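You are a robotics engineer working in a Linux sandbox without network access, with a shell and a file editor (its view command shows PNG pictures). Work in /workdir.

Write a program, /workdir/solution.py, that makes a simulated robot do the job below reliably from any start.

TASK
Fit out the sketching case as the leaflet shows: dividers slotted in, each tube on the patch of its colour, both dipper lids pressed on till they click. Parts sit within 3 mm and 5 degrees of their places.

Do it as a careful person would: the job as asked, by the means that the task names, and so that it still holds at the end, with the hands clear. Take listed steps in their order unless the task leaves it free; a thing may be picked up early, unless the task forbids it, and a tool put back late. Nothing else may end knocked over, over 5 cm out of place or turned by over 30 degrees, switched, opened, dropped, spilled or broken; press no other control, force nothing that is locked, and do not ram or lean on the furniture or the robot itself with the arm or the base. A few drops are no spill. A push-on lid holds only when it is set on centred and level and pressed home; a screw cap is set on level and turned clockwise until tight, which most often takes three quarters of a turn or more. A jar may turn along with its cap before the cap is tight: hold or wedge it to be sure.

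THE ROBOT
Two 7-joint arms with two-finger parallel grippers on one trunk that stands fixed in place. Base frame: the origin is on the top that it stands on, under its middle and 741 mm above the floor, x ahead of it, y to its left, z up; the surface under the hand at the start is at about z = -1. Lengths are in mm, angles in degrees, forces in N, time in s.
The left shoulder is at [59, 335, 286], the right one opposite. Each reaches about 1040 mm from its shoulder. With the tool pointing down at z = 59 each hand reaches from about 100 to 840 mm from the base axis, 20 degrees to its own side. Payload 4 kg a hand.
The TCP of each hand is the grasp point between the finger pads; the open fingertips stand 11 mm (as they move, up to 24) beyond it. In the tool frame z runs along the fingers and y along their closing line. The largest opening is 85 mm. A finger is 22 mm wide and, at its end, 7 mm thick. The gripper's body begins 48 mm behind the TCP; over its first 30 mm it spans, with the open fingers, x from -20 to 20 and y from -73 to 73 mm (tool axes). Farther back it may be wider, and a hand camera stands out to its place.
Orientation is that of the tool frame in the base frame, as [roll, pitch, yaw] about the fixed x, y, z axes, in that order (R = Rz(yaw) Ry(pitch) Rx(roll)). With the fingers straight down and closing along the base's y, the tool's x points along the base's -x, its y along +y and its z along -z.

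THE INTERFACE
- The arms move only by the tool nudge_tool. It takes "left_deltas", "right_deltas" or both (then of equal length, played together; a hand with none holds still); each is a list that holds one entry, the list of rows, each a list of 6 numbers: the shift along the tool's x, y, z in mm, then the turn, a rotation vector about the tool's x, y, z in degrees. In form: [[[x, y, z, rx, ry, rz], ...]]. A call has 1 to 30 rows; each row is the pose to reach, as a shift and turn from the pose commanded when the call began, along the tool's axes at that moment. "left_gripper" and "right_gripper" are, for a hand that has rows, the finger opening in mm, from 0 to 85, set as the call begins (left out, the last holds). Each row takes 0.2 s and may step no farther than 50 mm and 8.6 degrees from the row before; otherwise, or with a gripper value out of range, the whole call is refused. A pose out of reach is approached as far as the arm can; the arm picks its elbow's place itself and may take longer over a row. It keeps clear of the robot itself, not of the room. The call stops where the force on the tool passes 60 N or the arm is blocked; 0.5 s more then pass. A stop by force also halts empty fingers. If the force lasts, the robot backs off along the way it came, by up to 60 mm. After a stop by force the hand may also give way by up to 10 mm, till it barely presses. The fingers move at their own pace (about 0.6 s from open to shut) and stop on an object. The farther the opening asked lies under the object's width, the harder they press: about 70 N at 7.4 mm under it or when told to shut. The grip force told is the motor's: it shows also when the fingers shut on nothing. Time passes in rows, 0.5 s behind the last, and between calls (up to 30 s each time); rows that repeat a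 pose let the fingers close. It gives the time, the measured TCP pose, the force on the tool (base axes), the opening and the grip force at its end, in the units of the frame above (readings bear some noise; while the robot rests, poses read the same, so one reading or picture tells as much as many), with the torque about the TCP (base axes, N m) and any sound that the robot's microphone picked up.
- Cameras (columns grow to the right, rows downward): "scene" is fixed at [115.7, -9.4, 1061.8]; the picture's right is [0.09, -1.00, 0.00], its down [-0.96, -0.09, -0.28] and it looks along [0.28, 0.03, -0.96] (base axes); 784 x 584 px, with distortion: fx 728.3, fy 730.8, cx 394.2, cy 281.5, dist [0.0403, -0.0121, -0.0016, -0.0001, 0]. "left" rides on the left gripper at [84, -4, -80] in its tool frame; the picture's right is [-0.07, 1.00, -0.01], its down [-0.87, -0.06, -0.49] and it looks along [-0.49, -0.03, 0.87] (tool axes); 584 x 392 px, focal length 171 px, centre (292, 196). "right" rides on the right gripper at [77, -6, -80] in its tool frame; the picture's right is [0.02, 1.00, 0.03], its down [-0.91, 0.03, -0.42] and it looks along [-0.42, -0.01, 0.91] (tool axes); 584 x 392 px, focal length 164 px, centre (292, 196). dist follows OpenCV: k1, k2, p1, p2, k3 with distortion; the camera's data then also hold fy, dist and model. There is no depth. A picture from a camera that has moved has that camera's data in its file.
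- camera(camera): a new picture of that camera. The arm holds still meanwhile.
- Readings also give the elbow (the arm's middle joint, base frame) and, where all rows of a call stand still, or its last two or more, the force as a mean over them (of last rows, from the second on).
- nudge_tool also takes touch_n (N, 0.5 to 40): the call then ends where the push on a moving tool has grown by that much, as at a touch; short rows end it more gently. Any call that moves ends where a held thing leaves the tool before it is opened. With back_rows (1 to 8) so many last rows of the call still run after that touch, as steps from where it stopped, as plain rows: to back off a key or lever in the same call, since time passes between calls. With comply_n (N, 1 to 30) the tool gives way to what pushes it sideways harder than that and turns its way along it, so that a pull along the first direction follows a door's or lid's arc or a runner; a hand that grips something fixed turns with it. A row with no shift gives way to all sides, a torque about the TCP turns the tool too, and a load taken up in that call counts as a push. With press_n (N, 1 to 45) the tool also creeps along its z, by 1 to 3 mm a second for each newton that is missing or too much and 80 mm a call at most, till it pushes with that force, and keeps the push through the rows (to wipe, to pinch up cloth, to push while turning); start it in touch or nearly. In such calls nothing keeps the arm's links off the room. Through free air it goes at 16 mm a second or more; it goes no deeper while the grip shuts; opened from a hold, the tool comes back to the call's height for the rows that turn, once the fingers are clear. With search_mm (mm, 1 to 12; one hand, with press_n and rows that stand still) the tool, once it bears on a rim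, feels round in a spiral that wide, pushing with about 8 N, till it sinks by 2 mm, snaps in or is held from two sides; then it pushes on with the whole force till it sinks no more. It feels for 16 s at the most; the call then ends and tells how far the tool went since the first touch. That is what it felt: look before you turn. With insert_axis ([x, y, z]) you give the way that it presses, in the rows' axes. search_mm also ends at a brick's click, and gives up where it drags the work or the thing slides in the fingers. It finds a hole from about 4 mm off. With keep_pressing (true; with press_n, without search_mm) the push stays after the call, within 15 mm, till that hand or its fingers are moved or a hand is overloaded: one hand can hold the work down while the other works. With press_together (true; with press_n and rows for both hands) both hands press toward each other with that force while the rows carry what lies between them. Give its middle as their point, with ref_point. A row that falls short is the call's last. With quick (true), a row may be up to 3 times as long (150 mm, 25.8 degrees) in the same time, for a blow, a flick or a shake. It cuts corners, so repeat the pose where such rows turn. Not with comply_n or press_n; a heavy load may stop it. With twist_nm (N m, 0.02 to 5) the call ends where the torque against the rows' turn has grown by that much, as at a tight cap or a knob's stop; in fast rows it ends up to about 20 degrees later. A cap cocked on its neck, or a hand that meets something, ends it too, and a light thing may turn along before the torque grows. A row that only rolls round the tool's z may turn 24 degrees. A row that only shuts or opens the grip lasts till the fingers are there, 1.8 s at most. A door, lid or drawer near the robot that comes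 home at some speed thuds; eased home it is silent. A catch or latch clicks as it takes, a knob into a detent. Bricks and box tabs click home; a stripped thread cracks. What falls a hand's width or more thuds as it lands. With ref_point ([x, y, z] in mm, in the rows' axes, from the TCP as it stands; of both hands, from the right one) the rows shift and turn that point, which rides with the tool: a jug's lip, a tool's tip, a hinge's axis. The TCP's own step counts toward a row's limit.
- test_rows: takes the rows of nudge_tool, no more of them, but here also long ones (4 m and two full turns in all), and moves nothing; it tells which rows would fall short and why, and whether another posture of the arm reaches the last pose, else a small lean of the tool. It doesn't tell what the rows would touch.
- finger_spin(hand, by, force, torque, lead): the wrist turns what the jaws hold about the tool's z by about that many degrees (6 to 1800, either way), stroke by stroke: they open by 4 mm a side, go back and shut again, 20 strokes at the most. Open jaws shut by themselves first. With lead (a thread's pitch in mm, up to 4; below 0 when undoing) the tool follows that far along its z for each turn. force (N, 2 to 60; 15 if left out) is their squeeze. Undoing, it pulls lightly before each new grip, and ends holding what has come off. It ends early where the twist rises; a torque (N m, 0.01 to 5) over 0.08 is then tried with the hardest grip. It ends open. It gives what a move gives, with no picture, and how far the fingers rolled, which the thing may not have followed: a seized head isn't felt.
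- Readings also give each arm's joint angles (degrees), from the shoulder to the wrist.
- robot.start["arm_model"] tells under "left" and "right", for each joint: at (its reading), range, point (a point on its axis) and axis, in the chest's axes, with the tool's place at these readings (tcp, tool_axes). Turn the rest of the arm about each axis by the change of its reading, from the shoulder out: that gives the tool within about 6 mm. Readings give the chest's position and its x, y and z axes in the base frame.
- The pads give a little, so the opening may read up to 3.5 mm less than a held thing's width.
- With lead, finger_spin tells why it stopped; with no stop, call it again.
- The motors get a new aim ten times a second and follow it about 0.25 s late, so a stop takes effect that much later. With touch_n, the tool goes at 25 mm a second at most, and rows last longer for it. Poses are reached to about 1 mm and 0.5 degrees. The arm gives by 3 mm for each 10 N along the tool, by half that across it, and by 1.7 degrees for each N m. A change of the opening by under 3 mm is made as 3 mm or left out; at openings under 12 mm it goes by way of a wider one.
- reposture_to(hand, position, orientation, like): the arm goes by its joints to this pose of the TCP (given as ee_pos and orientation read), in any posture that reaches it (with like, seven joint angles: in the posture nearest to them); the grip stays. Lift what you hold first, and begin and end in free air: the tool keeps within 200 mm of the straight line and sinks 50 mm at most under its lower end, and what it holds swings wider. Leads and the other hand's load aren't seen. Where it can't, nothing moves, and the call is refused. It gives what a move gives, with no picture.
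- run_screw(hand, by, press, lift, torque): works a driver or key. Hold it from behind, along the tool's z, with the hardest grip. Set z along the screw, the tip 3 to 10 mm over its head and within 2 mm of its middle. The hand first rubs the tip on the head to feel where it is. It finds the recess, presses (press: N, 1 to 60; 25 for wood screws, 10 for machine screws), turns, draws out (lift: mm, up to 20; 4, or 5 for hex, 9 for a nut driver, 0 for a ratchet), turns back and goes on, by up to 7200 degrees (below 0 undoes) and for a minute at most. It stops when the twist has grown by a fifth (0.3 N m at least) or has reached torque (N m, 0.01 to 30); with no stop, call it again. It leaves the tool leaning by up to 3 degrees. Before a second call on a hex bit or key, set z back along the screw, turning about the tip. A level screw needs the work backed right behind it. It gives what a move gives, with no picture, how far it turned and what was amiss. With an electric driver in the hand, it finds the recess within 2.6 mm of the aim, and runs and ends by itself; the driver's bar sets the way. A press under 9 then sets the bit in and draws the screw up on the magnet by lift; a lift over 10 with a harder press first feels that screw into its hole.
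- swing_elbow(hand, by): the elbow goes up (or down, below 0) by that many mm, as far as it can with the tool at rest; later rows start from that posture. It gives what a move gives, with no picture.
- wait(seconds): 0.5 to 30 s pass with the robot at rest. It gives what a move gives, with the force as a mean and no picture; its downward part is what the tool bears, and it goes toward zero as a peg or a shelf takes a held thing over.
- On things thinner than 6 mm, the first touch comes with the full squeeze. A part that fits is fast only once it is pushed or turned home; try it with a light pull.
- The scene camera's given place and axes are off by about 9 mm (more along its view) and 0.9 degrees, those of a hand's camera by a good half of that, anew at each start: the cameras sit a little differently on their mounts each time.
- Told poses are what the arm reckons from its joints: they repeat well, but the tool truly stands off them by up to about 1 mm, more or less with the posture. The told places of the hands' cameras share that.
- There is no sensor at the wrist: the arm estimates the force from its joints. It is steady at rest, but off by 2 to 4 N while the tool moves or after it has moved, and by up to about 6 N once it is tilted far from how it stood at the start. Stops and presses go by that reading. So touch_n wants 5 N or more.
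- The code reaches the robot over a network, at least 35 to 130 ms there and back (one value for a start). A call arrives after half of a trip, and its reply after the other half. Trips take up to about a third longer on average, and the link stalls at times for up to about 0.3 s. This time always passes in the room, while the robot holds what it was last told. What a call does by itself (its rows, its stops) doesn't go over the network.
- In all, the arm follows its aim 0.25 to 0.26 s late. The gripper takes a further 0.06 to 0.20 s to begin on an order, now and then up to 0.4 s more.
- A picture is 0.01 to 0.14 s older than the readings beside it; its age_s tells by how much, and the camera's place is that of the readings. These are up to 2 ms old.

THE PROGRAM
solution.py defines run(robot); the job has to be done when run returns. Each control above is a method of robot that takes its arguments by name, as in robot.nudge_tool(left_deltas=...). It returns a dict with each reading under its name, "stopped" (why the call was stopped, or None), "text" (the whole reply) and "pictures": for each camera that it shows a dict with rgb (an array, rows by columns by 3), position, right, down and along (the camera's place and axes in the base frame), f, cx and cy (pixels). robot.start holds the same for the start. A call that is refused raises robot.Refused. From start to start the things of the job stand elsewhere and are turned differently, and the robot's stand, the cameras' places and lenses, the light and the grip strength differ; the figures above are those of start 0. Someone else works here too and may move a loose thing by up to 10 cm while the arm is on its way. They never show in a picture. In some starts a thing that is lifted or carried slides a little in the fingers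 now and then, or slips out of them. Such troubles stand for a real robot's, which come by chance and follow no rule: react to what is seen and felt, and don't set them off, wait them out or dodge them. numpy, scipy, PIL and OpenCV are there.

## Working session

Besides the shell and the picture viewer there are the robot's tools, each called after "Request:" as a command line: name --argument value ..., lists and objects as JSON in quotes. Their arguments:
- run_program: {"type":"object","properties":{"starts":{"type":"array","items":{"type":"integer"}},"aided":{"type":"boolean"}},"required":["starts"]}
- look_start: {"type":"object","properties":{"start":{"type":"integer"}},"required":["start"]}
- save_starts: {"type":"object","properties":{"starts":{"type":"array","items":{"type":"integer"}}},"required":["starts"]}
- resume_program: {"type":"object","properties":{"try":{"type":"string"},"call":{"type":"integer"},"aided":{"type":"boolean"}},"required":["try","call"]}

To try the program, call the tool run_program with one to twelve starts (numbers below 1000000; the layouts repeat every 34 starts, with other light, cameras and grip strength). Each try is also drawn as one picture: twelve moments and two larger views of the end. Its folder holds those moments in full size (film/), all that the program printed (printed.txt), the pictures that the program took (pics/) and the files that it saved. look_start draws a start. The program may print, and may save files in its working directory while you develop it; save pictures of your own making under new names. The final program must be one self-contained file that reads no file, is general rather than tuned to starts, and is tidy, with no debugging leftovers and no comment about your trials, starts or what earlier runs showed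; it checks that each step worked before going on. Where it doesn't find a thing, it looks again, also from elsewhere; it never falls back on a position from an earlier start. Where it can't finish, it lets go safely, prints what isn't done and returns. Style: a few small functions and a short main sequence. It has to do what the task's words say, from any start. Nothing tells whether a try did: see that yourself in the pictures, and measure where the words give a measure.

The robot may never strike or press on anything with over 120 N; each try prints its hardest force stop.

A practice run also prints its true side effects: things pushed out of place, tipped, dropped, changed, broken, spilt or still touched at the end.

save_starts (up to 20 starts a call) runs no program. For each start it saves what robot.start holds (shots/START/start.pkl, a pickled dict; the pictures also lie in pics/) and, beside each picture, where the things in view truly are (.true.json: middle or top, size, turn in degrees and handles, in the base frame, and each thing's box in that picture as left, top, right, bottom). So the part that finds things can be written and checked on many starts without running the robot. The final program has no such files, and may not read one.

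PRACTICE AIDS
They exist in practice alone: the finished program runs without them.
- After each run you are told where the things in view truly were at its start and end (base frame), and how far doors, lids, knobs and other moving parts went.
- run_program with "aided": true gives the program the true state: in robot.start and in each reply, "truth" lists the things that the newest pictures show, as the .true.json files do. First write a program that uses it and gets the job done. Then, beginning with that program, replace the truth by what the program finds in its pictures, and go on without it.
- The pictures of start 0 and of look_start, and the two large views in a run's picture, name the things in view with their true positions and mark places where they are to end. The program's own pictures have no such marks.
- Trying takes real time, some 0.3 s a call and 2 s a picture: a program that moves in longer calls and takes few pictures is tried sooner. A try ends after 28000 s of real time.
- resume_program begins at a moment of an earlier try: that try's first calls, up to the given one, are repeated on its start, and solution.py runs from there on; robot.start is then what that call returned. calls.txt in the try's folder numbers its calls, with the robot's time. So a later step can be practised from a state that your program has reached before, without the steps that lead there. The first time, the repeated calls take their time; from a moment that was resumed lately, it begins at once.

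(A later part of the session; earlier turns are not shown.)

```bash
cd /workdir && cat src/a_geometry.py src/b_vision.py src/b_zdebug.py
```

```text
"""Fit out the sketching case.

Every part is found by fitting its shape to the edges in the hand cameras' pictures. It is
looked at again before it is gripped, in the fingers, and once it has been set down.
Lengths are in mm, angles in degrees; a pose is a 4 x 4 matrix.
"""
import collections
import contextlib
import functools
import itertools

import cv2
import numpy as np
from scipy.spatial import ConvexHull
from scipy.spatial.transform import Rotation

UP = np.array([0., 0., 1.])


class Trouble(Exception):
    """A step did not work out; the message tells what was seen or felt."""


# ---------------------------------------------------------------- geometry

def shift(x=0., y=0., z=0.):
    pose = np.eye(4)
    pose[:3, 3] = x, y, z
    return pose


def turn(x=0., y=0., z=0.):
    pose = np.eye(4)
    pose[:3, :3] = cv2.Rodrigues(np.radians([x, y, z], dtype=float))[0]
    return pose


def about(point, angles):
    return shift(*point) @ turn(*angles) @ shift(*-point)


def rotvec(pose):
    return Rotation.from_matrix(pose[:3, :3]).as_rotvec(degrees=True)


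def inverse(pose):
    return np.linalg.inv(pose)


def moved(pose, points):
    return np.asarray(points, float) @ pose[:3, :3].T + pose[:3, 3]


def norm(vectors):
    return np.linalg.norm(vectors, axis=-1)


def unit(vectors):
    return vectors / np.maximum(norm(vectors), 1e-9)[..., None]


def heading(vector):
    return np.degrees(np.arctan2(vector[1], vector[0]))


def wrap(angle):
    return (angle + 180) % 360 - 180


def ramp(value, zero, one):
    return np.clip((value - zero) / (one - zero), 0, 1)


def swing(a, b):
    """The least turn that takes direction a to direction b, as a rotation vector."""
    axis = np.cross(a, b)
    return unit(axis) * np.degrees(np.arctan2(norm(axis), np.dot(a, b)))


def cheapest(options):
    return sorted(options, key=lambda option: option[0])


def box(xs, ys, zs):
    return np.array(list(itertools.product(xs, ys, zs)), float)


def lathe(*rings, sides=24):
    """Corners of a body round the z axis, from rings of (z, radius) or (z, radius in x, radius in y)."""
    angles = np.linspace(0, 2 * np.pi, sides, endpoint=False)
    return np.array([[ring[1] * np.cos(a), ring[-1] * np.sin(a), ring[0]] for ring in rings for a in angles])


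class Shape:
    """A union of convex solids, each given as (colour, corners), with sample points on their edges."""

    def __init__(self, solids, scale=1.):
        self.colours = [colour for colour, _ in solids]
        self.hulls = [ConvexHull(scale * np.array(corners)) for _, corners in solids]
        faces = [np.unique(hull.equations.round(6), axis=0) for hull in self.hulls]
        self.faces = np.vstack(faces)
        self.first_faces = np.cumsum([0] + [len(f) for f in faces[:-1]])
        self.corners = np.vstack([hull.points for hull in self.hulls])
        samples = [(k, *sample) for k, hull in enumerate(self.hulls) for sample in self.edge_samples(hull)]
        owner, points, along, sides, spacing = map(np.array, zip(*samples))
        keep = ((self.distances(points) < .02).sum(1) == 1) & np.array([bool(c) for c in self.colours])[owner]
        self.owner, self.points, self.along, self.sides, self.spacing = (
            a[keep] for a in (owner, points, along, sides, spacing))
        self.sharp = (self.sides[:, 0] * self.sides[:, 1]).sum(1) < .6

    @staticmethod
    def edge_samples(hull):
        for face, k in zip(*np.nonzero(hull.neighbors > np.arange(len(hull.simplices))[:, None])):
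            sides = hull.equations[[face, hull.neighbors[face, k]], :3]
            if sides[0] @ sides[1] < .99999:
                a, b = hull.points[np.delete(hull.simplices[face], k)]
                count = int(np.ceil(norm(b - a) ** .65))
                for part in (np.arange(count) + .5) / count:
                    yield a + (b - a) * part, unit(b - a), sides, norm(b - a) / count

    def distances(self, points):
        """About how far each point lies outside each solid."""
        return np.maximum.reduceat(points @ self.faces[:, :3].T + self.faces[:, 3], self.first_faces, 1)

    def free_share(self, starts, ends, margin):
        """The share of each straight way that is covered before it meets a solid, grown by the margin."""
        a, b = (points @ self.faces[:, :3].T + (self.faces[:, 3] - margin) for points in (starts, ends))
        crossing = a / np.where(a == b, 1e-9, a - b)
        enter = np.maximum.reduceat(np.where(a > 0, np.where(b > 0, 2, crossing), 0), self.first_faces, 1)
        leave = np.minimum.reduceat(np.where((a <= 0) & (b > 0), crossing, 1), self.first_faces, 1)
        return np.where(enter < leave, enter, 1).min(1)


class Thing:
    """A shape at a pose, with how well pictures bore out its outline, alone and together with its colour."""

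    def __init__(self, shape, pose):
        self.shape, self.pose, self.outlined, self.support = shape, pose, 0., 0.
        self.fallen, self.last_seen = False, 0

    @property
    def position(self):
        return self.pose[:3, 3]

    def distance(self, points):
        return self.shape.distances(moved(inverse(self.pose), points)).min(1)

    def free_share(self, starts, ends, margin):
        back = inverse(self.pose)
        return self.shape.free_share(moved(back, starts), moved(back, ends), margin)

    def hides(self, eye, points, margin=-.05):
        return self.free_share(eye, points, margin) < 1


# ---------------------------------------------------------------- pictures

HUES = {  # hue, its tolerance, least saturation, greatest saturation
    'yellow': (50, 12, .5, 1), 'red': (0, 14, .45, 1), 'blue': (232, 22, .35, 1), 'green': (125, 28, .3, 1),
    'pink': (335, 20, .15, .65), 'teal': (180, 22, .3, 1), 'orange': (34, 12, .5, 1), 'maroon': (335, 22, .35, 1),
    'birch': (40, 16, .12, .55), 'beech': (27, 12, .36, 1), 'walnut': (18, 20, .25, 1), 'brass': (37, 14, .42, 1)}


def fingertip(opening):
    """How far the fingertips stand beyond the TCP."""
    return 24.5 - 13 * ((opening - 12) / 73) ** 2


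@functools.lru_cache
def gripper(opening):
    """The gripper's shape in the tool's frame."""
    inner, tip = opening / 2, fingertip(opening)
    pad = np.r_[box([-11.2, 11.2], [inner, inner + 7.5], [tip, tip - 38]), box([-7.5, 7.5], [inner + 14], [tip - 5, tip - 38])]
    outer = np.r_[box([-14, 14], [inner + 7, inner + 15], [tip - 31]), box([-15, 15], [inner + 7, 63 + opening / 7], [-52, -72])]
    link = np.r_[box([-20, 20], [inner + 1, inner + 13], [tip - 40, tip - 48]), box([-20, 20], [7, 19], [-70])]
    body = np.r_[box([-20, 20], [-40, 40], [-50]), box([-38, 38], [-45, 45], [-85, -140])]
    return Shape([(None, body)] + [(None, solid * [1, side, 1]) for solid in (pad, outer, link) for side in (-1, 1)])


def likeness(rgb, colour):
    """How well pixels match a named colour, from 0 to 1."""
    hsv = cv2.cvtColor(np.float32(rgb).reshape(1, -1, 3), cv2.COLOR_RGB2HSV).reshape(rgb.shape)
    hue, saturation, value = np.moveaxis(hsv, -1, 0)
    if colour == 'black':
        return ramp(value, 105, 65) * ramp(saturation * value, 32, 16)
    if colour == 'white':
        return ramp(value, 110, 170) * ramp(saturation, .24, .12)
    if colour == 'steel':
        return ramp(saturation * value, 50, 25)
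    middle, spread, least, most = HUES[colour]
    return (ramp(abs(wrap(hue - middle)), 1.5 * spread, .7 * spread) * ramp(value, 12, 30)
            * ramp(saturation, least - .08, least + .08) * ramp(saturation, most + .16, most))


class View:
    """A picture, with the place it was taken from and the things that block it."""

    def __init__(self, picture, lens, *blockers):
        self.lens, self.blockers = lens, blockers
        self.focal, self.centre = picture['f'], np.array([picture['cx'], picture['cy']]) - .5
        self.rgb = cv2.GaussianBlur(np.float32(picture['rgb']), (0, 0), .7)
        self.told = shift(*picture['position'])
        self.told[:3, :3] = np.transpose([picture['right'], picture['down'], picture['along']])

    @property
    def pose(self):
        return self.told @ self.lens.mount

    def project(self, points):
        local = moved(inverse(self.pose), points)
        return local[..., :2] / np.maximum(local[..., 2:], 1e-3) * self.focal + self.centre

    def sees(self, points, others=()):
        pixels = self.project(points)
        seen = ((pixels > 3) & (pixels < np.array(self.rgb.shape[1::-1]) - 4)).all(1)
        for thing in (*self.blockers, *others):
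            seen[seen] = ~thing.hides(self.pose[:3, 3], points[seen], .6)
        return seen

    def colours(self, pixels):
        pixels = np.float32(np.clip(pixels, -9, 9999))
        rgb = cv2.remap(self.rgb, pixels, None, cv2.INTER_CUBIC, borderMode=cv2.BORDER_REPLICATE)
        return rgb.clip(0, 255) * self.lens.balance

    def shows(self, points):
        return self.colours(self.project(points))


class Lens:
    """What has been learnt about a camera: its offset from the told place, and its white balance."""

    def __init__(self):
        self.mount, self.balance = np.eye(4), np.ones(3, np.float32)


class Outline:
    """The edges of a thing that show in a view, each sample matched to the best edge near it in the picture."""

    def __init__(self, thing, view, reach, others=()):
        shape, eye = thing.shape, view.pose[:3, 3]
        facing = np.einsum('nkj,nj->nk', shape.sides, moved(inverse(thing.pose), eye) - shape.points) > 0
        rim = facing[:, 0] != facing[:, 1]
        index = np.flatnonzero(rim | facing.all(1) & shape.sharp & (reach < 2.5))
        points = moved(thing.pose, shape.points[index])
        seen = view.sees(points, others) & ~thing.hides(eye, points)
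        index, self.points, self.view = index[seen], points[seen], view
        self.index, self.rim, self.pixels = index, rim[index], view.project(self.points)
        step = view.project(moved(thing.pose, shape.points[index] + .1 * shape.along[index])) - self.pixels
        out = view.project(moved(thing.pose, shape.points[index] + .1 * shape.sides[index].sum(1))) - self.pixels
        self.across = unit(step)[:, ::-1] * [1, -1]
        self.across *= np.where((self.across * out).sum(1) < 0, -1, 1)[:, None]
        self.length = np.minimum(10 * norm(step) * shape.spacing[index], 2.) / 2
        self.offset = self.strength = self.match = np.zeros(len(index))
        self.colours = np.array(shape.colours)[shape.owner[index]]
        if len(index):
            self.search(unit(step), reach)

    def search(self, along, reach):
        offsets = np.arange(-reach - 2.5, reach + 2.6, .5)
        line = self.pixels[:, None] + offsets[:, None] * self.across[:, None]
        before, middle, after = (self.view.colours(line + k * along[:, None]) for k in (-1, 0, 1))
        rgb = (before + middle + after) / 3
        like = np.zeros(rgb.shape[:2])
        for colour in set(self.colours):
            like[self.colours == colour] = likeness(rgb[self.colours == colour], colour)
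        slope = norm(rgb[:, 4:-2] - rgb[:, 2:-4])
        left, peak, right = slope[:, :-2], slope[:, 1:-1], slope[:, 2:]
        clear = np.maximum(peak - .7 * norm(after - before)[:, 4:-4], 0) * (peak >= left) * (peak > right)
        strength = clear ** 2 / (clear ** 2 + 50)
        inside, outside, offsets = like[:, :-8], like[:, 8:], offsets[4:-4]
        fitting = np.where(self.rim[:, None], (.15 + inside) * (1.3 - outside), 1)
        merit = strength * clear ** .3 * fitting * np.exp(-.5 * (offsets / reach) ** 2)
        best = np.arange(len(merit)), merit.argmax(1)
        bend = np.minimum(left[best] - 2 * peak[best] + right[best], -1e-6)
        self.offset = offsets[best[1]] + np.clip(.25 * (left[best] - right[best]) / bend, -.25, .25)
        self.strength, self.match = strength[best], inside[best]

    def gradients(self):
        """Pixels across the edge for each mm that a sample point moves along the base's axes."""
        pose = self.view.pose
        local = moved(inverse(pose), self.points)
        inward = -(self.across * local[:, :2]).sum(1) / local[:, 2]
        return (np.c_[self.across, inward] * self.view.focal / local[:, 2:]) @ pose[:3, :3].T


def sensitivity(pose, points, gradients):
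    """Pixels across each edge for a mm or degree that the points move along or about the pose's axes."""
    local = gradients @ pose[:3, :3]
    return np.c_[local, np.radians(np.cross(moved(inverse(pose), points), local))]


def nudged(pose, step):
    return pose @ shift(*step[:3]) @ turn(*step[3:6])


def difference(a, b):
    """The step that nudges pose a to pose b."""
    relative = inverse(a) @ b
    return np.r_[relative[:3, 3], rotvec(relative)]


def robust_step(rows, outlines, reach, drift, leeway):
    """The step that best explains the outlines' offsets, the unknowns being expected within their leeway."""
    offsets = np.concatenate([o.offset for o in outlines])
    trust = np.concatenate([o.length * o.strength * (.3 + .7 * o.match) for o in outlines])
    stiffness, step = 1 / np.square(leeway), np.zeros(len(leeway))
    for tolerance in np.geomspace(reach / 1.5, max(reach / 6, .3), 5):
        weighted = rows.T * trust / (1 + ((offsets - rows @ step) / tolerance) ** 2) ** 2
        step = np.linalg.solve(weighted @ rows + np.diag(stiffness), weighted @ offsets - stiffness * drift)
    return step


def fit(shape, pose, views, leeway, reaches=(6, 4, 3, 2, 1.5), others=()):
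    """The thing near a pose that best fits the views; its edges are sought within ever fewer pixels."""
    thing = Thing(shape, pose)
    for reach in reaches:
        outlines = [Outline(thing, view, reach, others) for view in views]
        rows = np.vstack([sensitivity(thing.pose, o.points, o.gradients()) for o in outlines])
        step = robust_step(rows, outlines, reach, difference(pose, thing.pose), leeway)
        thing.pose = nudged(thing.pose, step)
    misfit = np.concatenate([o.offset for o in outlines]) - rows @ step
    length = np.concatenate([o.length * o.rim for o in outlines])
    borne = np.concatenate([o.strength * (.1 + .9 * o.match) for o in outlines]) * ramp(abs(misfit), 1.2, .5)
    main = length * np.concatenate([o.colours == shape.colours[0] for o in outlines])
    coloured = np.concatenate([o.match for o in outlines]) @ main / (main.sum() + .1)
    thing.outlined = borne @ length / (length.sum() + 5)
    thing.support = thing.outlined * ramp(coloured, 0, .4)
    return thing


def calibrate(solids, scale, pose, views, reaches, leeway):
    """Fit the case, its scale and the mount of the views' camera together."""
    lens, case = views[0].lens, Thing(Shape(solids, scale), pose)
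    for reach in reaches:
        outlines = [Outline(case, view, reach) for view in views]
        rows = np.vstack([np.c_[sensitivity(case.pose, o.points, o.gradients()),
                                -sensitivity(o.view.pose, o.points, o.gradients()),
                                (o.gradients() * (o.points - case.position)).sum(1)] for o in outlines])
        drift = np.r_[difference(pose, case.pose), difference(np.eye(4), lens.mount), 0]
        step = robust_step(rows, outlines, reach, drift, leeway)
        lens.mount, scale = nudged(lens.mount, step[6:]), scale * (1 + step[12])
        case = Thing(Shape(solids, scale), nudged(case.pose, step))
    return case, scale


import pickle, time, re  #D
np.set_printoptions(suppress=True, precision=2, linewidth=250)  #D
LOG, SEEN, STATE = [], [], {}  #D
def log(*a):  #D
    if not LOG: LOG.append(open('log.txt', 'w'))  #D
    print(*[re.sub(r' +', ' ', str(np.round(x, 2) if isinstance(x, (float, np.floating)) else x)) for x in a], file=LOG[0], flush=True)  #D
def trace(arm, reply):  #D
    STATE['reply'] = reply  #D
    if reply['t'] > 0: STATE['calls'] = STATE.get('calls', 0) + 1  #D
    known = ('left', 'right', 'chest', 'text', 'pictures', 'stopped', 'truth', 'arm_model')  #D
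    extra = {k: v for k, v in reply.items() if k != 't' and not k.startswith(known)}  #D
    at = arm.pose if arm.room is None else inverse(arm.room.pose) @ arm.pose  #D
    log('   .', STATE.get('calls'), arm.name[0], 't', reply['t'], at[:3, 3], 'az', heading(at[:, 0]), swing(-UP, at[:3, 2])[:2], 'F', arm.force, 'M', arm.torque, 'w', arm.opening, arm.squeeze, 'J', arm.joints.round().astype(int), (arm.stopped or '').split('as much as')[0], extra or '')  #D
def record(arm, view, reply):  #D
    STATE['truth'] = reply.get('truth', [])  #D
    STATE['calls'] = view.number = STATE.get('calls', 0) + 1  #D
    if not arm: SEEN.append(dict(n=view.number, hand='scene', held=None, truth=[]))  #D
    else: SEEN.append(dict(n=view.number, hand=arm.name, tool=arm.pose, w=arm.opening, truth=STATE['truth'], held=arm.held and (arm.held.shape.name, arm.held.pose)))  #D
    log('   . %d' % view.number, 'picture' if arm else 'scene')  #D
    save()  #D
def told(part, frame):  #D
    p = inverse(frame) @ part.pose  #D
    s = '%s %s yaw %.1f tilt %s support %.2f' % (part.shape.name, p[:3, 3].round(1), heading(p[:, 0]), swing(UP, p[:3, 2])[:2].round(1), part.support)  #D
    return s  #D
def dump(bench, name):  #D
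    log('====', name, 'call', STATE['calls'], 'cpu', time.process_time())  #D
    STATE['bench'] = bench  #D
    STATE.setdefault('moments', {})[STATE['calls']] = dict(case=bench.case.pose, loose=[(p.shape.name, p.pose) for p in bench.loose], found=[s.found for s in bench.seats], lost={k.name: p.pose for k, p in bench.lost.items()})  #D
    save()  #D
def save():  #D
    bench = STATE.get('bench')  #D
    if bench: start = bench.arms[0].robot.start  #D
    if bench: pickle.dump(dict(seen=SEEN, moments=STATE['moments'], model=start['arm_model'], chest=start['chest position'], scale=bench.scale, board=bench.board, case=bench.case.pose, lens={a.name: (a.lens.mount, a.lens.balance) for a in bench.arms}), open('state.pkl', 'wb'))  #D
def true_one(kind, pose):  #D
    near = [t for t in STATE['truth'] if all(w in t['name'] for w in kind.name.split()) and 'centre' in t]  #D
    return min(near, key=lambda t: norm(t['centre'] - pose[:3, 3]), default=None)  #D
def true_hold(arm, pose):  #D
    t = true_one(arm.held.shape, pose)  #D
    if t: log('truehold', arm.held.shape.name, (t['centre'] - pose[:3, 3]) @ arm.pose[:3, :3], 'tilt', t.get('tilt'), norm(swing(pose[:3, 2], UP)))  #D
def true_seat(bench, seat):  #D
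    pose = bench.case.pose @ seat.pose; t = true_one(seat.kind, pose)  #D
    if t: log('trueseat', seat.kind.name, (t['centre'] - pose[:3, 3]) @ pose[:3, :3], 'yaw', (t.get('yaw', 0) - heading(pose[:, 0]) + 45) % 90 - 45, 'tilt', t.get('tilt'))  #D
def true_miss(part):  #D
    t = true_one(part.shape, part.pose)  #D
    return t and 'true %s tilt %s' % ((t['centre'] - part.position).round(), t.get('tilt'))  #D
def sabotage(bench, arm, stops): pass  #D
```

```bash
cd /workdir && cat src/c_parts.py src/d_search.py
```

```text
# ---------------------------------------------------------------- the kit, at a scale of 1
# The case's frame lies in the middle of its floor, x away from the handle, y toward the yellow patch.

PAINTS = ('yellow', 'red', 'blue', 'green', 'white')
COLUMNS = 52.56 * np.array([2, 1, 0, -1, -2])
SHORT_SLOTS = 52.56 * np.array([-1.5, -.5, .5, 1.5])
LONG_SLOTS, SHORT_NOTCHES, BRUSH_RESTS = (.93, -52.73), (-24.45, -78.08), (-71.43, -93.5)
TUBE_ROW, CELL_ROW, WALL_TOP, BOARD, TABLE = 55.64, -25.9, 28.57, -5.5, -17.3


def spans(half_length, gaps, half_gap):
    ends = sorted([-half_length, *(gap + side * half_gap for gap in gaps for side in (-1, 1)), half_length])
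    return list(zip(ends[::2], ends[1::2]))


def lying(*rings):
    return lathe(*rings, sides=16)[:, [2, 0, 1]]


def divider(colour, half_length, notches, side, chamfer):
    """A plate with notches in its upper (side 1) or lower (side -1) edge."""
    solids = [(colour, box([-half_length, half_length], [-1.9, 1.9], [-11.2 * side, -.55 * side]))]
    for a, b in spans(half_length, notches, 2.68):
        cut_a, cut_b = (chamfer * (side < 0 or abs(end) < half_length) for end in (a, b))
        outline = [(a, -.55), (b, -.55), (b, 9.2), (b - cut_b, 11.2), (a + cut_a, 11.2), (a, 9.2)]
        solids.append((colour, [(x, y, side * z) for x, z in outline for y in (-1.9, 1.9)]))
    return solids


def empty_case():
    height = [.25, WALL_TOP]
    walls = [box(xs, [-134.28, 134.28], height) for xs in ([-118.69, -108.48], [113.2, 118.69])]
    walls += [box([108.48, 113.2], ys, height) for ys in spans(134.28, SHORT_SLOTS, 2.62)]
    for side in (-1, 1):
        walls.append(box([-118.69, 118.69], [side * 134.28, side * 139.89], height))
        walls += [box(xs, [side * 129.57, side * 134.28], height) for xs in spans(108.48, LONG_SLOTS, 2.62)]
    rests = [np.r_[box([x], [y - 3.9, y + 3.9], [.2, 13.6]), box([x + side * 10.1], [y - 3.9, y + 3.9], [.2, 23.1])]
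             for x in BRUSH_RESTS for y in (-49.9, 49.9) for side in (-1, 1)]
    floor, handle = box([-108, 108], [-129, 129], [TABLE, -.7]), box([-143, -119.5], [-46, 46], [7, 16])
    return ([('walnut', wall) for wall in walls] + PATCHES + [('beech', rest) for rest in rests]
            + [(None, floor), (None, handle)])


def stands():
    """The cheeks between which the dividers and the brushes are laid out."""
    rows = zip((172.3, 208.8, 249.3, 288.6, 328, 367.6), (104, 104, 55, 55, 55, 55))
    cheeks = [box([-10, 10], [side * 2.8, side * 9.5], [BOARD, 12]) + [29.4 + end * reach, y, 0]
              for y, reach in rows for end in (-1, 1) for side in (-1, 1)]
    cheeks += [box([side * 7, side * 12], [-4, 4], [BOARD, 12]) + [x, y, 0]
               for x in (-170, -120.5) for y in (263, 345) for side in (-1, 1)]
    return [('beech', cheek) for cheek in cheeks]


def tube(paint):
    rings = (-46, 16.8, 1), (-39.3, 16.8, 1), (3.6, 13.3, 9.25), (16.7, 12.7, 11.2), (28.7, 12.1)
    body = [(colour, lying(a, (b[0] - .1, *b[1:]))) for colour, a, b in zip(('white', paint) * 2, rings, rings[1:])]
    if paint == 'white':
        body = [(paint, lying(*rings[:2])), (paint, lying(*rings[1:]))]
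    return body[::-1] + [(None, lying((28.7, 11.6), (33.1, 7.15))), ('black', lying((33.2, 7.35), (45.7, 7.35)))]


PATCHES = [(paint, box(TUBE_ROW + np.array([-46.33, 46.33]), [y - 18.98, y + 18.98], [-.04, 0]))
           for paint, y in zip(PAINTS, COLUMNS)]
GROUND = [(None, box([-195.5, 168.5], [-385, 385], [TABLE, BOARD])), ('birch', box([-900, 900], [-450, 450], [-60, TABLE]))]
SOLIDS = {
    'long divider': divider('birch', 133, SHORT_SLOTS, 1, .85),
    'short divider': divider('beech', 86.43, SHORT_NOTCHES, -1, 1.75),
    'brush': [('maroon', lying((-81.5, 3.4), (-72, 4.55), (15, 4.5), (33.6, 4.1))),
              ('brass', lying((33.7, 4.2), (60.6, 3.25))), ('beech', lying((60.6, 3.25), (70, 3.25), (81.2, .3)))],
    **{paint + ' tube': tube(paint) for paint in PAINTS},
    'soap': [('pink', lathe((-12.25, 18.6), (-9.75, 21.08), (9.75, 21.08), (12.25, 18.6)))],
    'tape': [('teal', lathe((-11.15, 20.95), (11.15, 20.95))), ('walnut', lathe((11.2, 12.7), (11.24, 12.7)))],
    'sponge': [('orange', lathe((-13.3, 18.15), (-10.3, 21.15), (10.3, 21.15), (13.3, 18.15)))],
    'lid': [('black', lathe((-5.9, 21.2), (5.88, 20.95))), ('steel', lathe((5.86, 21), (5.9, 21)))],
    'dipper': [('steel', lathe((-15.6, 20), (8.9, 20.2), (10.4, 17.6))), ('steel', lathe((10.4, 17.6), (15.6, 17.6))),
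               ('steel', lathe((15.65, 16.1), (15.69, 16.1)))]}
GRIPS = {  # squeeze below the width, height of the fingertips, places along the part (best first), rolls
    'long divider': (9, -7, (0, -52, 52), (0, 5, 10, 15)), 'short divider': (9, -7, (6, 25, -4), (0, 4, 8, 11, 14, 18)),
    'brush': (4, -3.5, (0, 15, -15, 30), (0,)), 'tube': (3.5, -4.5, (22, 14, 0, -12, -24), (0, 12, 24, 36)),
    'dipper': (3.5, 3.4, (0,), (0,)), 'lid': (3.5, -3.4, (0,), (0,)), 'soap': (3.5, 4.7, (0,), (0,)),
    'tape': (3.5, 6, (0,), (0,)), 'sponge': (4.5, 2, (0,), (0,))}
PRESSES = {  # where the fingertips bear on a part, if not shut on its middle: along it, height, lean, opening
    'long divider': (0, 11.2, 0, 0), 'short divider': (6, 11.2, 0, 0), 'brush': (0, 3.7, 0, 5), 'tube': (16, 9.5, -5, 13),
    'tape': (0, 11.2, 0, 16), 'dipper': (0, 15.7, 0, 22)}


class Hold(Thing):
    """A part between the pads, with its pose in the tool's frame."""

    def __init__(self, kind, pose, width):
        super().__init__(kind, pose)
        self.width = width


class Grasp:
    """A way to take a part: the tool's pose on it, and the hold that this gives.

    The fingers may come at a plate askew; it then turns flat to the pads.
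    """

    def __init__(self, kind, tips, cost, askew=0):
        points = moved(inverse(tips), kind.points)
        width = np.ptp(points[(abs(points[:, 0]) < 11) & (points[:, 2] < 0), 1])
        tool = tips @ shift(z=-fingertip(width))
        self.tool, self.hold = about(tips[:3, 3], [askew, 0, 0]) @ tool, Hold(kind, inverse(tool), width)
        self.cost, self.spare = cost, abs(askew) / 3


def usual_grasps(kind, scale, slope, height, places, rolls):
    """Ways to take a part from above as it rests."""
    sides = ((180, 0), (0, 6 * (kind.family == 'tube')))[:2 - kind.round]
    for (rank, along), (azimuth, blind), pitch, roll in itertools.product(
            enumerate(places), sides, range(-45, 46, 15), {*rolls, *np.negative(rolls)}):
        askew = roll * (kind.family == 'divider')
        tips = shift(along * scale, 0, height * scale) @ inverse(slope) @ turn(x=roll - askew) @ pointing_down(azimuth, pitch)
        yield Grasp(kind, tips, 2 * rank + abs(pitch) / 3 + abs(roll) / 3 + blind, askew)


def odd_grasps(kind, scale):
    """Ways to take a part that lies awkwardly, from (place along it, roll, pitch, depth beyond its middle)."""
    leans = range(-30, 31, 15)
    if kind.round:
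        ways = [(0, 0, pitch, 3.4) for pitch in range(60, 301, 15)]
        ways += [(0, roll, 0, -9) for roll in (90, 270, 180)[:2 + (kind.name == 'dipper')]]
    elif kind.family == 'divider':
        places = np.arange(38, kind.half[0] / scale - 8, 18)
        ways = itertools.product([*places, *-places], range(0, 360, 90), leans, (1.6, 6))
    elif kind.family == 'tube':
        ways = itertools.product((22, 44.5), range(0, 180, 30), leans, (3.5,))
    else:
        ways = itertools.product((-55, -35, 45), (0,), leans, (3.5,))
    for (along, roll, pitch, depth), azimuth in itertools.product(ways, (180, 0)[:2 - kind.round]):
        tips = shift(along * scale) @ turn(x=roll) @ pointing_down(azimuth, pitch) @ shift(z=depth * scale)
        yield Grasp(kind, tips, 16 + abs(along) / 10 + abs(pitch) / 6 * (not kind.round) - depth / 2)


class Kind(Shape):
    """One sort of part at the kit's scale: how it rests, which turns leave it the same, how it can be held."""

    def __init__(self, name, scale):
        super().__init__(SOLIDS[name], scale)
        self.name, self.family, self.half = name, name.split()[-1], self.corners.max(0)
        self.round = self.family not in ('divider', 'tube', 'brush')
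        slope = turn(y=-8 if self.family == 'tube' else 0)
        self.rest = self.resting(slope)
        spins = range(0, 360, 15 if self.round else 180 if name == 'long divider' else 360)
        rolls = range(0, 360, 15 if name == 'brush' else 360 if self.family in ('divider', 'dipper', 'lid') else 180)
        self.symmetries = [turn(z=spin) @ turn(x=roll) for spin in spins for roll in rolls]
        self.notches = scale * {'long divider': box(SHORT_SLOTS, [0], [6]),
                                'short divider': box(SHORT_NOTCHES, [0], [-4])}.get(name, np.zeros((0, 3)))
        self.fixable = np.array([1, 1, 1, name != 'brush', 1, not self.round]) + 1e-3
        self.squeeze, *grips = GRIPS.get(name) or GRIPS[self.family]
        self.usual_grasps = list(usual_grasps(self, scale, slope, *grips))
        self.grasps = self.usual_grasps + list(odd_grasps(self, scale))
        along, height, lean, self.straddle = PRESSES.get(name) or PRESSES.get(self.family, (0, self.half[2] / scale, 0, 0))
        self.pressing = shift(along * scale, 0, height * scale) @ pointing_down(0, lean) @ shift(z=-fingertip(self.straddle))

    def resting(self, attitude):
        return shift(z=-moved(attitude, self.corners)[:, 2].min()) @ attitude


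class Seat:
    """Where a part belongs in the case's frame, and where it was found once it had been put there."""

    def __init__(self, kind, pose, base=None):
        self.kind, self.pose, self.base = kind, pose, base
        self.found, self.needs_click, self.attempts = None, base is not None, 0

    def on_base(self):
        """The seat, centred on the part that it lies on, if there is one."""
        return Seat(self.kind, shift(*(self.base.found - self.pose)[:2, 3]) @ self.pose) if self.base else self


def leaflet(scale):
    """The seats in the order of the leaflet's steps."""
    kinds = {name: Kind(name, scale) for name in SOLIDS}

    def seat(name, x, y, z=0., yaw=0., base=None):
        return Seat(kinds[name], shift(x * scale, y * scale, z * scale) @ turn(z=yaw) @ kinds[name].rest, base)
    dippers = [seat('dipper', CELL_ROW, y) for y in COLUMNS[:2]]
    return ([seat('long divider', x, 0, yaw=90) for x in LONG_SLOTS]
            + [seat('short divider', 25.6, y, .3) for y in SHORT_SLOTS]
            + [seat(paint + ' tube', TUBE_ROW - .6, y) for paint, y in zip(PAINTS, COLUMNS)][::-1]
            + dippers + [seat('lid', CELL_ROW, y, 24.6, base=dipper) for y, dipper in zip(COLUMNS, dippers)]
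            + [seat(name, CELL_ROW, y) for name, y in zip(('soap', 'tape', 'sponge'), COLUMNS[::-1])]
            + [seat('brush', x, 0, 14.7, -90) for x in BRUSH_RESTS])


# ---------------------------------------------------------------- finding parts

GRID = 1.5


def edge_field(image, noise):
    """The edges of an image as two maps (cosine and sine of twice their direction), fading out at the noise."""
    gx, gy = (cv2.Sobel(image, -1, 1 - k, k, scale=.25).reshape(*image.shape[:2], -1) for k in (0, 1))
    energy = (gx * gx + gy * gy).sum(2) + noise ** 2
    return [(gx * gx - gy * gy).sum(2) / energy, 2 * (gx * gy).sum(2) / energy]


class Plans:
    """Edges and colours in level planes round a frame, as a mean over views: sharp for what lies in the plane."""
    NEARNESS = 2e-6, 2e-5  # solid angles of a square mm at which a view counts not at all, and in full

    def __init__(self, views, frame, extent):
        xs, ys = np.meshgrid(*(np.arange(-half, half, GRID) for half in extent))
        self.views, self.frame, self.points, self.made = views, frame, np.dstack([xs, ys, 0 * xs]), {}

    def maps(self, view, points, colours):
        rgb = view.shows(points)
        return edge_field(rgb, 12) + [likeness(rgb, colour) for colour in colours]

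    def at(self, height, colours):
        key = round(height), *colours
        if key not in self.made:
            points = moved(self.frame @ shift(z=height), self.points)
            coarse, total, weights = points[2::5, 2::5], 0, .05
            for view in self.views:
                rays = view.pose[:3, 3] - coarse
                seen = view.sees(coarse.reshape(-1, 3)).reshape(coarse.shape[:2])
                weight = cv2.resize(np.float32(seen * ramp(rays[..., 2] / norm(rays) ** 3, *self.NEARNESS)), points.shape[1::-1])
                total, weights = total + weight * np.array(self.maps(view, points, colours)), weights + weight
            self.made[key] = np.float32(total / weights)
        return self.made[key]


class Changes(Plans):
    """The same maps for what has come to show since earlier views from the same places."""
    NEARNESS = 0, 5e-6

    def __init__(self, earlier, views, frame, extent):
        super().__init__(views, frame, extent)
        self.earlier = {view: (old, view.rgb.mean((0, 1)) / old.rgb.mean((0, 1))) for view, old in zip(views, earlier)}

    def change(self, view, points):
        old, gain = self.earlier[view]
        return view.shows(points) - gain * old.shows(points)

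    def amount(self, points):
        return sum(norm(self.change(view, points)).mean() for view in self.views)

    def maps(self, view, points, colours):
        change, rgb = self.change(view, points), view.shows(points)
        return edge_field(change, 10) + [ramp(norm(change), 8, 30) * (.5 + .5 * likeness(rgb, colour)) for colour in colours]


def correlate(maps, filters):
    return sum(cv2.filter2D(m, -1, f, borderType=cv2.BORDER_CONSTANT) for m, f in zip(maps, filters))


def templates(shape, colours, attitude):
    """What the plan maps should show of a shape in that attitude, as one filter for each map."""
    half = int(norm(shape.corners).max() / GRID) + 6
    masks, edges = {colour: np.zeros((2 * half + 1,) * 2, np.float32) for colour in colours}, 0
    for colour, hull in zip(shape.colours, shape.hulls):
        if colour in masks:
            mask = np.zeros((2 * half + 1,) * 2, np.uint8)
            corners = np.int32(16 * (moved(attitude, hull.points)[:, :2] / GRID + half))
            mask = np.float32(cv2.fillConvexPoly(mask, cv2.convexHull(corners), 255, cv2.LINE_AA, 4)) / 255
            masks[colour], edges = np.maximum(masks[colour], mask), edges + np.array(edge_field(mask, .7))
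    filters, area = list(edges / np.hypot(*edges).sum()), sum(mask.sum() ** .5 for mask in masks.values())
    for colour, mask in masks.items():
        ring = cv2.dilate(mask, np.ones((9, 9))) - mask
        contrast = 0 if colour == 'steel' else .7
        filters.append((mask / mask.sum() - contrast * ring / ring.sum()) * mask.sum() ** .5 / area)
    return filters


def stances(kind, scale):
    """The poses over a point of the board in which a part may be laid out."""
    if kind.family in ('divider', 'brush'):
        yaws, height = ((0,), 13) if kind.family == 'divider' else ((-90, 90), 8)
        return [shift(z=height * scale) @ turn(z=yaw + skew) for yaw in yaws for skew in np.arange(-12, 12.1, 1.5)]
    return [shift(z=level * scale) @ turn(z=yaw) @ kind.rest
            for level in (TABLE, BOARD) for yaw in range(0, 360, 360 if kind.round else 15)]


def fallen_stances(kind):
    rolls = (0, 90) if kind.family == 'divider' else (0,)
    yaws = np.arange(0, 360 / len(rolls), 360 if kind.round else 350 / kind.half[0])
    return [shift(z=z) @ turn(z=yaw) @ turn(x=roll) for z in (-6, 7, 20, 33) for yaw in yaws for roll in rolls]


def sightings(kind, plans, poses):
    """Likely poses of a part, best first."""
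    colours = sorted({colour for colour in kind.colours if colour})
    scores = []
    for pose in poses:
        top = moved(pose, kind.corners)[:, 2].max()
        maps = plans.at(top if kind.round or kind.family == 'divider' else pose[2, 3], colours)
        scores.append(correlate(maps, templates(kind, colours, pose)))
    best, which = np.max(scores, 0), np.argmax(scores, 0)
    while best.max() > .12:
        peak = np.unravel_index(best.argmax(), best.shape)
        pose = shift(*plans.points[peak]) @ poses[which[peak]]
        STATE['score'] = best[peak]  #D
        yield plans.frame @ pose
        offsets = (plans.points - plans.points[peak]) @ pose[:3, :3]
        best[(abs(offsets) < .6 * kind.half + 8).all(2)] = 0


def nearest_views(views, point, count=6):
    seeing = [view for view in views if view.sees(point + box([-12, 12], [-12, 12], [0])).all()]
    return sorted(seeing, key=lambda view: norm(view.pose[:3, 3] - point))[:count]


def settled(kind, pose, ground):
    """The pose in which a part would rest there, be it level or leaning over the board's edge."""
    pose, (low, high) = inverse(ground.pose) @ pose, ground.shape.hulls[0].points[[0, -1]]
    for step in (4, .5):
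        leans = Rotation.from_rotvec(step * box(range(-8, 9), range(-8, 9), [0]), degrees=True).as_matrix()
        points = kind.points @ (leans @ pose[:3, :3]).transpose(0, 2, 1) + pose[:3, 3]
        on_board = ((points > low) & (points < high))[..., :2].all(2)
        rises = (np.where(on_board, high[2], low[2]) - points[..., 2]).max(1)
        pose[:3, :3] = leans[rises.argmin()] @ pose[:3, :3]
        pose[2, 3] += rises.min()
    return ground.pose @ pose


def best_of(things):
    return max(things, key=lambda thing: thing.support)


def notch_contrast(kind, pose, views):
    """How much the places where a divider would have its notches differ from the wood beside them."""
    total = 0
    for view, notch in itertools.product(views, kind.notches):
        face = np.sign(moved(inverse(pose), view.pose[:3, 3])[1]) * kind.half[1]
        spots = moved(pose, notch + box([0, -5.5, 5.5], [face], [0]))
        if view.sees(spots).all():
            rgb = view.shows(spots[None])[0]
            total += norm(rgb[1:] - rgb[0]).min()
    return total


def fit_among(kind, pose, views, reaches, others, leeway=(8, 8, 6, 12, 12, 10)):
    """A fit that loses its support as far as the part would reach into other things."""
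    part = fit(kind, pose, views, kind.fixable * leeway, reaches, others)
    points = moved(part.pose, kind.points)
    part.support *= ramp(min([thing.distance(points).min() for thing in others], default=0), -7, -2)
    return part


def identify(kind, pose, views, others, ground=None):
    """The best fit of a part near a pose; one that rests on the ground, else at the pose's height, is preferred."""
    def resting_near(start):
        start = settled(kind, start, ground) if ground else start
        return fit_among(kind, start, views, (4, 3, 2, 1.5), others, (8, 8, .7, .5, .5, 10))
    pivot = moved(pose, [0, 0, kind.half[2] * kind.round])
    steps = [(0, 0, 0), *box([-3.5, 3.5], [-3.5, 3.5], [0])]
    leans = [(0, 0, 0)] + [side * pose[:3, k] * min(20, 900 / kind.half[1 - k]) for k in (0, 1) for side in (-1, 1)]
    resting = resting_near(best_of(resting_near(shift(*step) @ pose) for step in steps).pose)
    leaning = [fit_among(kind, about(pivot, lean) @ pose, views, (7, 5, 3, 2), others) for lean in leans]
    free = fit_among(kind, best_of([resting] + leaning).pose, views, (3, 2, 2, 1.5), others)
    STATE['both'] = np.array([resting.support, free.support])  #D
    ends = box([-1, 1], [0], [0]) * kind.half
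    only_rolled = not kind.round and norm(moved(free.pose - resting.pose, ends)).max() < 4
    if only_rolled and (ground or kind.family == 'tube'):  # a slim part's roll shows poorly in its outline
        needed = .6
    else:
        needed = 1.05 if kind.half[0] > 60 else .9 if ground else .75
    part = resting if resting.support > needed * free.support else free
    if kind.family == 'divider' and ground:
        ways = [part.pose @ turn(*half_turn) for half_turn in 180 * np.eye(4)[:, :3]]
        way = max(ways, key=lambda way: notch_contrast(kind, way, views))
        part = resting_near(way) if part is resting else fit_among(kind, way, views, (3, 2, 1.5), others)
    return part


def tumbled(kind, pose, views, others):
    """The likeliest poses of a part that lies anyhow, near a pose."""
    parts = []
    for *jitter, spin, pitch, roll in np.random.default_rng(0).uniform(-1, 1, (500, 6)):
        place = pose[:3, 3] + np.multiply(jitter, [6, 8, 16])
        yaw = heading(pose[:, 0]) + 180 * (spin if kind.round else spin > 0)
        attitude = turn(z=yaw) @ turn(y=pitch * abs(pitch) * 1800 / kind.half[0] * (not kind.round)) @ turn(x=180 * roll)
        parts.append(Thing(kind, shift(*place) @ attitude))
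    for reaches, blockers, keep in (((8, 5), (), 50), ((6, 4, 3, 2), others, 3)):
        parts = [fit_among(kind, part.pose, views, reaches, blockers) for part in parts]
        parts = sorted(parts, key=lambda part: -part.support)[:keep]
    return [part.pose for part in parts]
```

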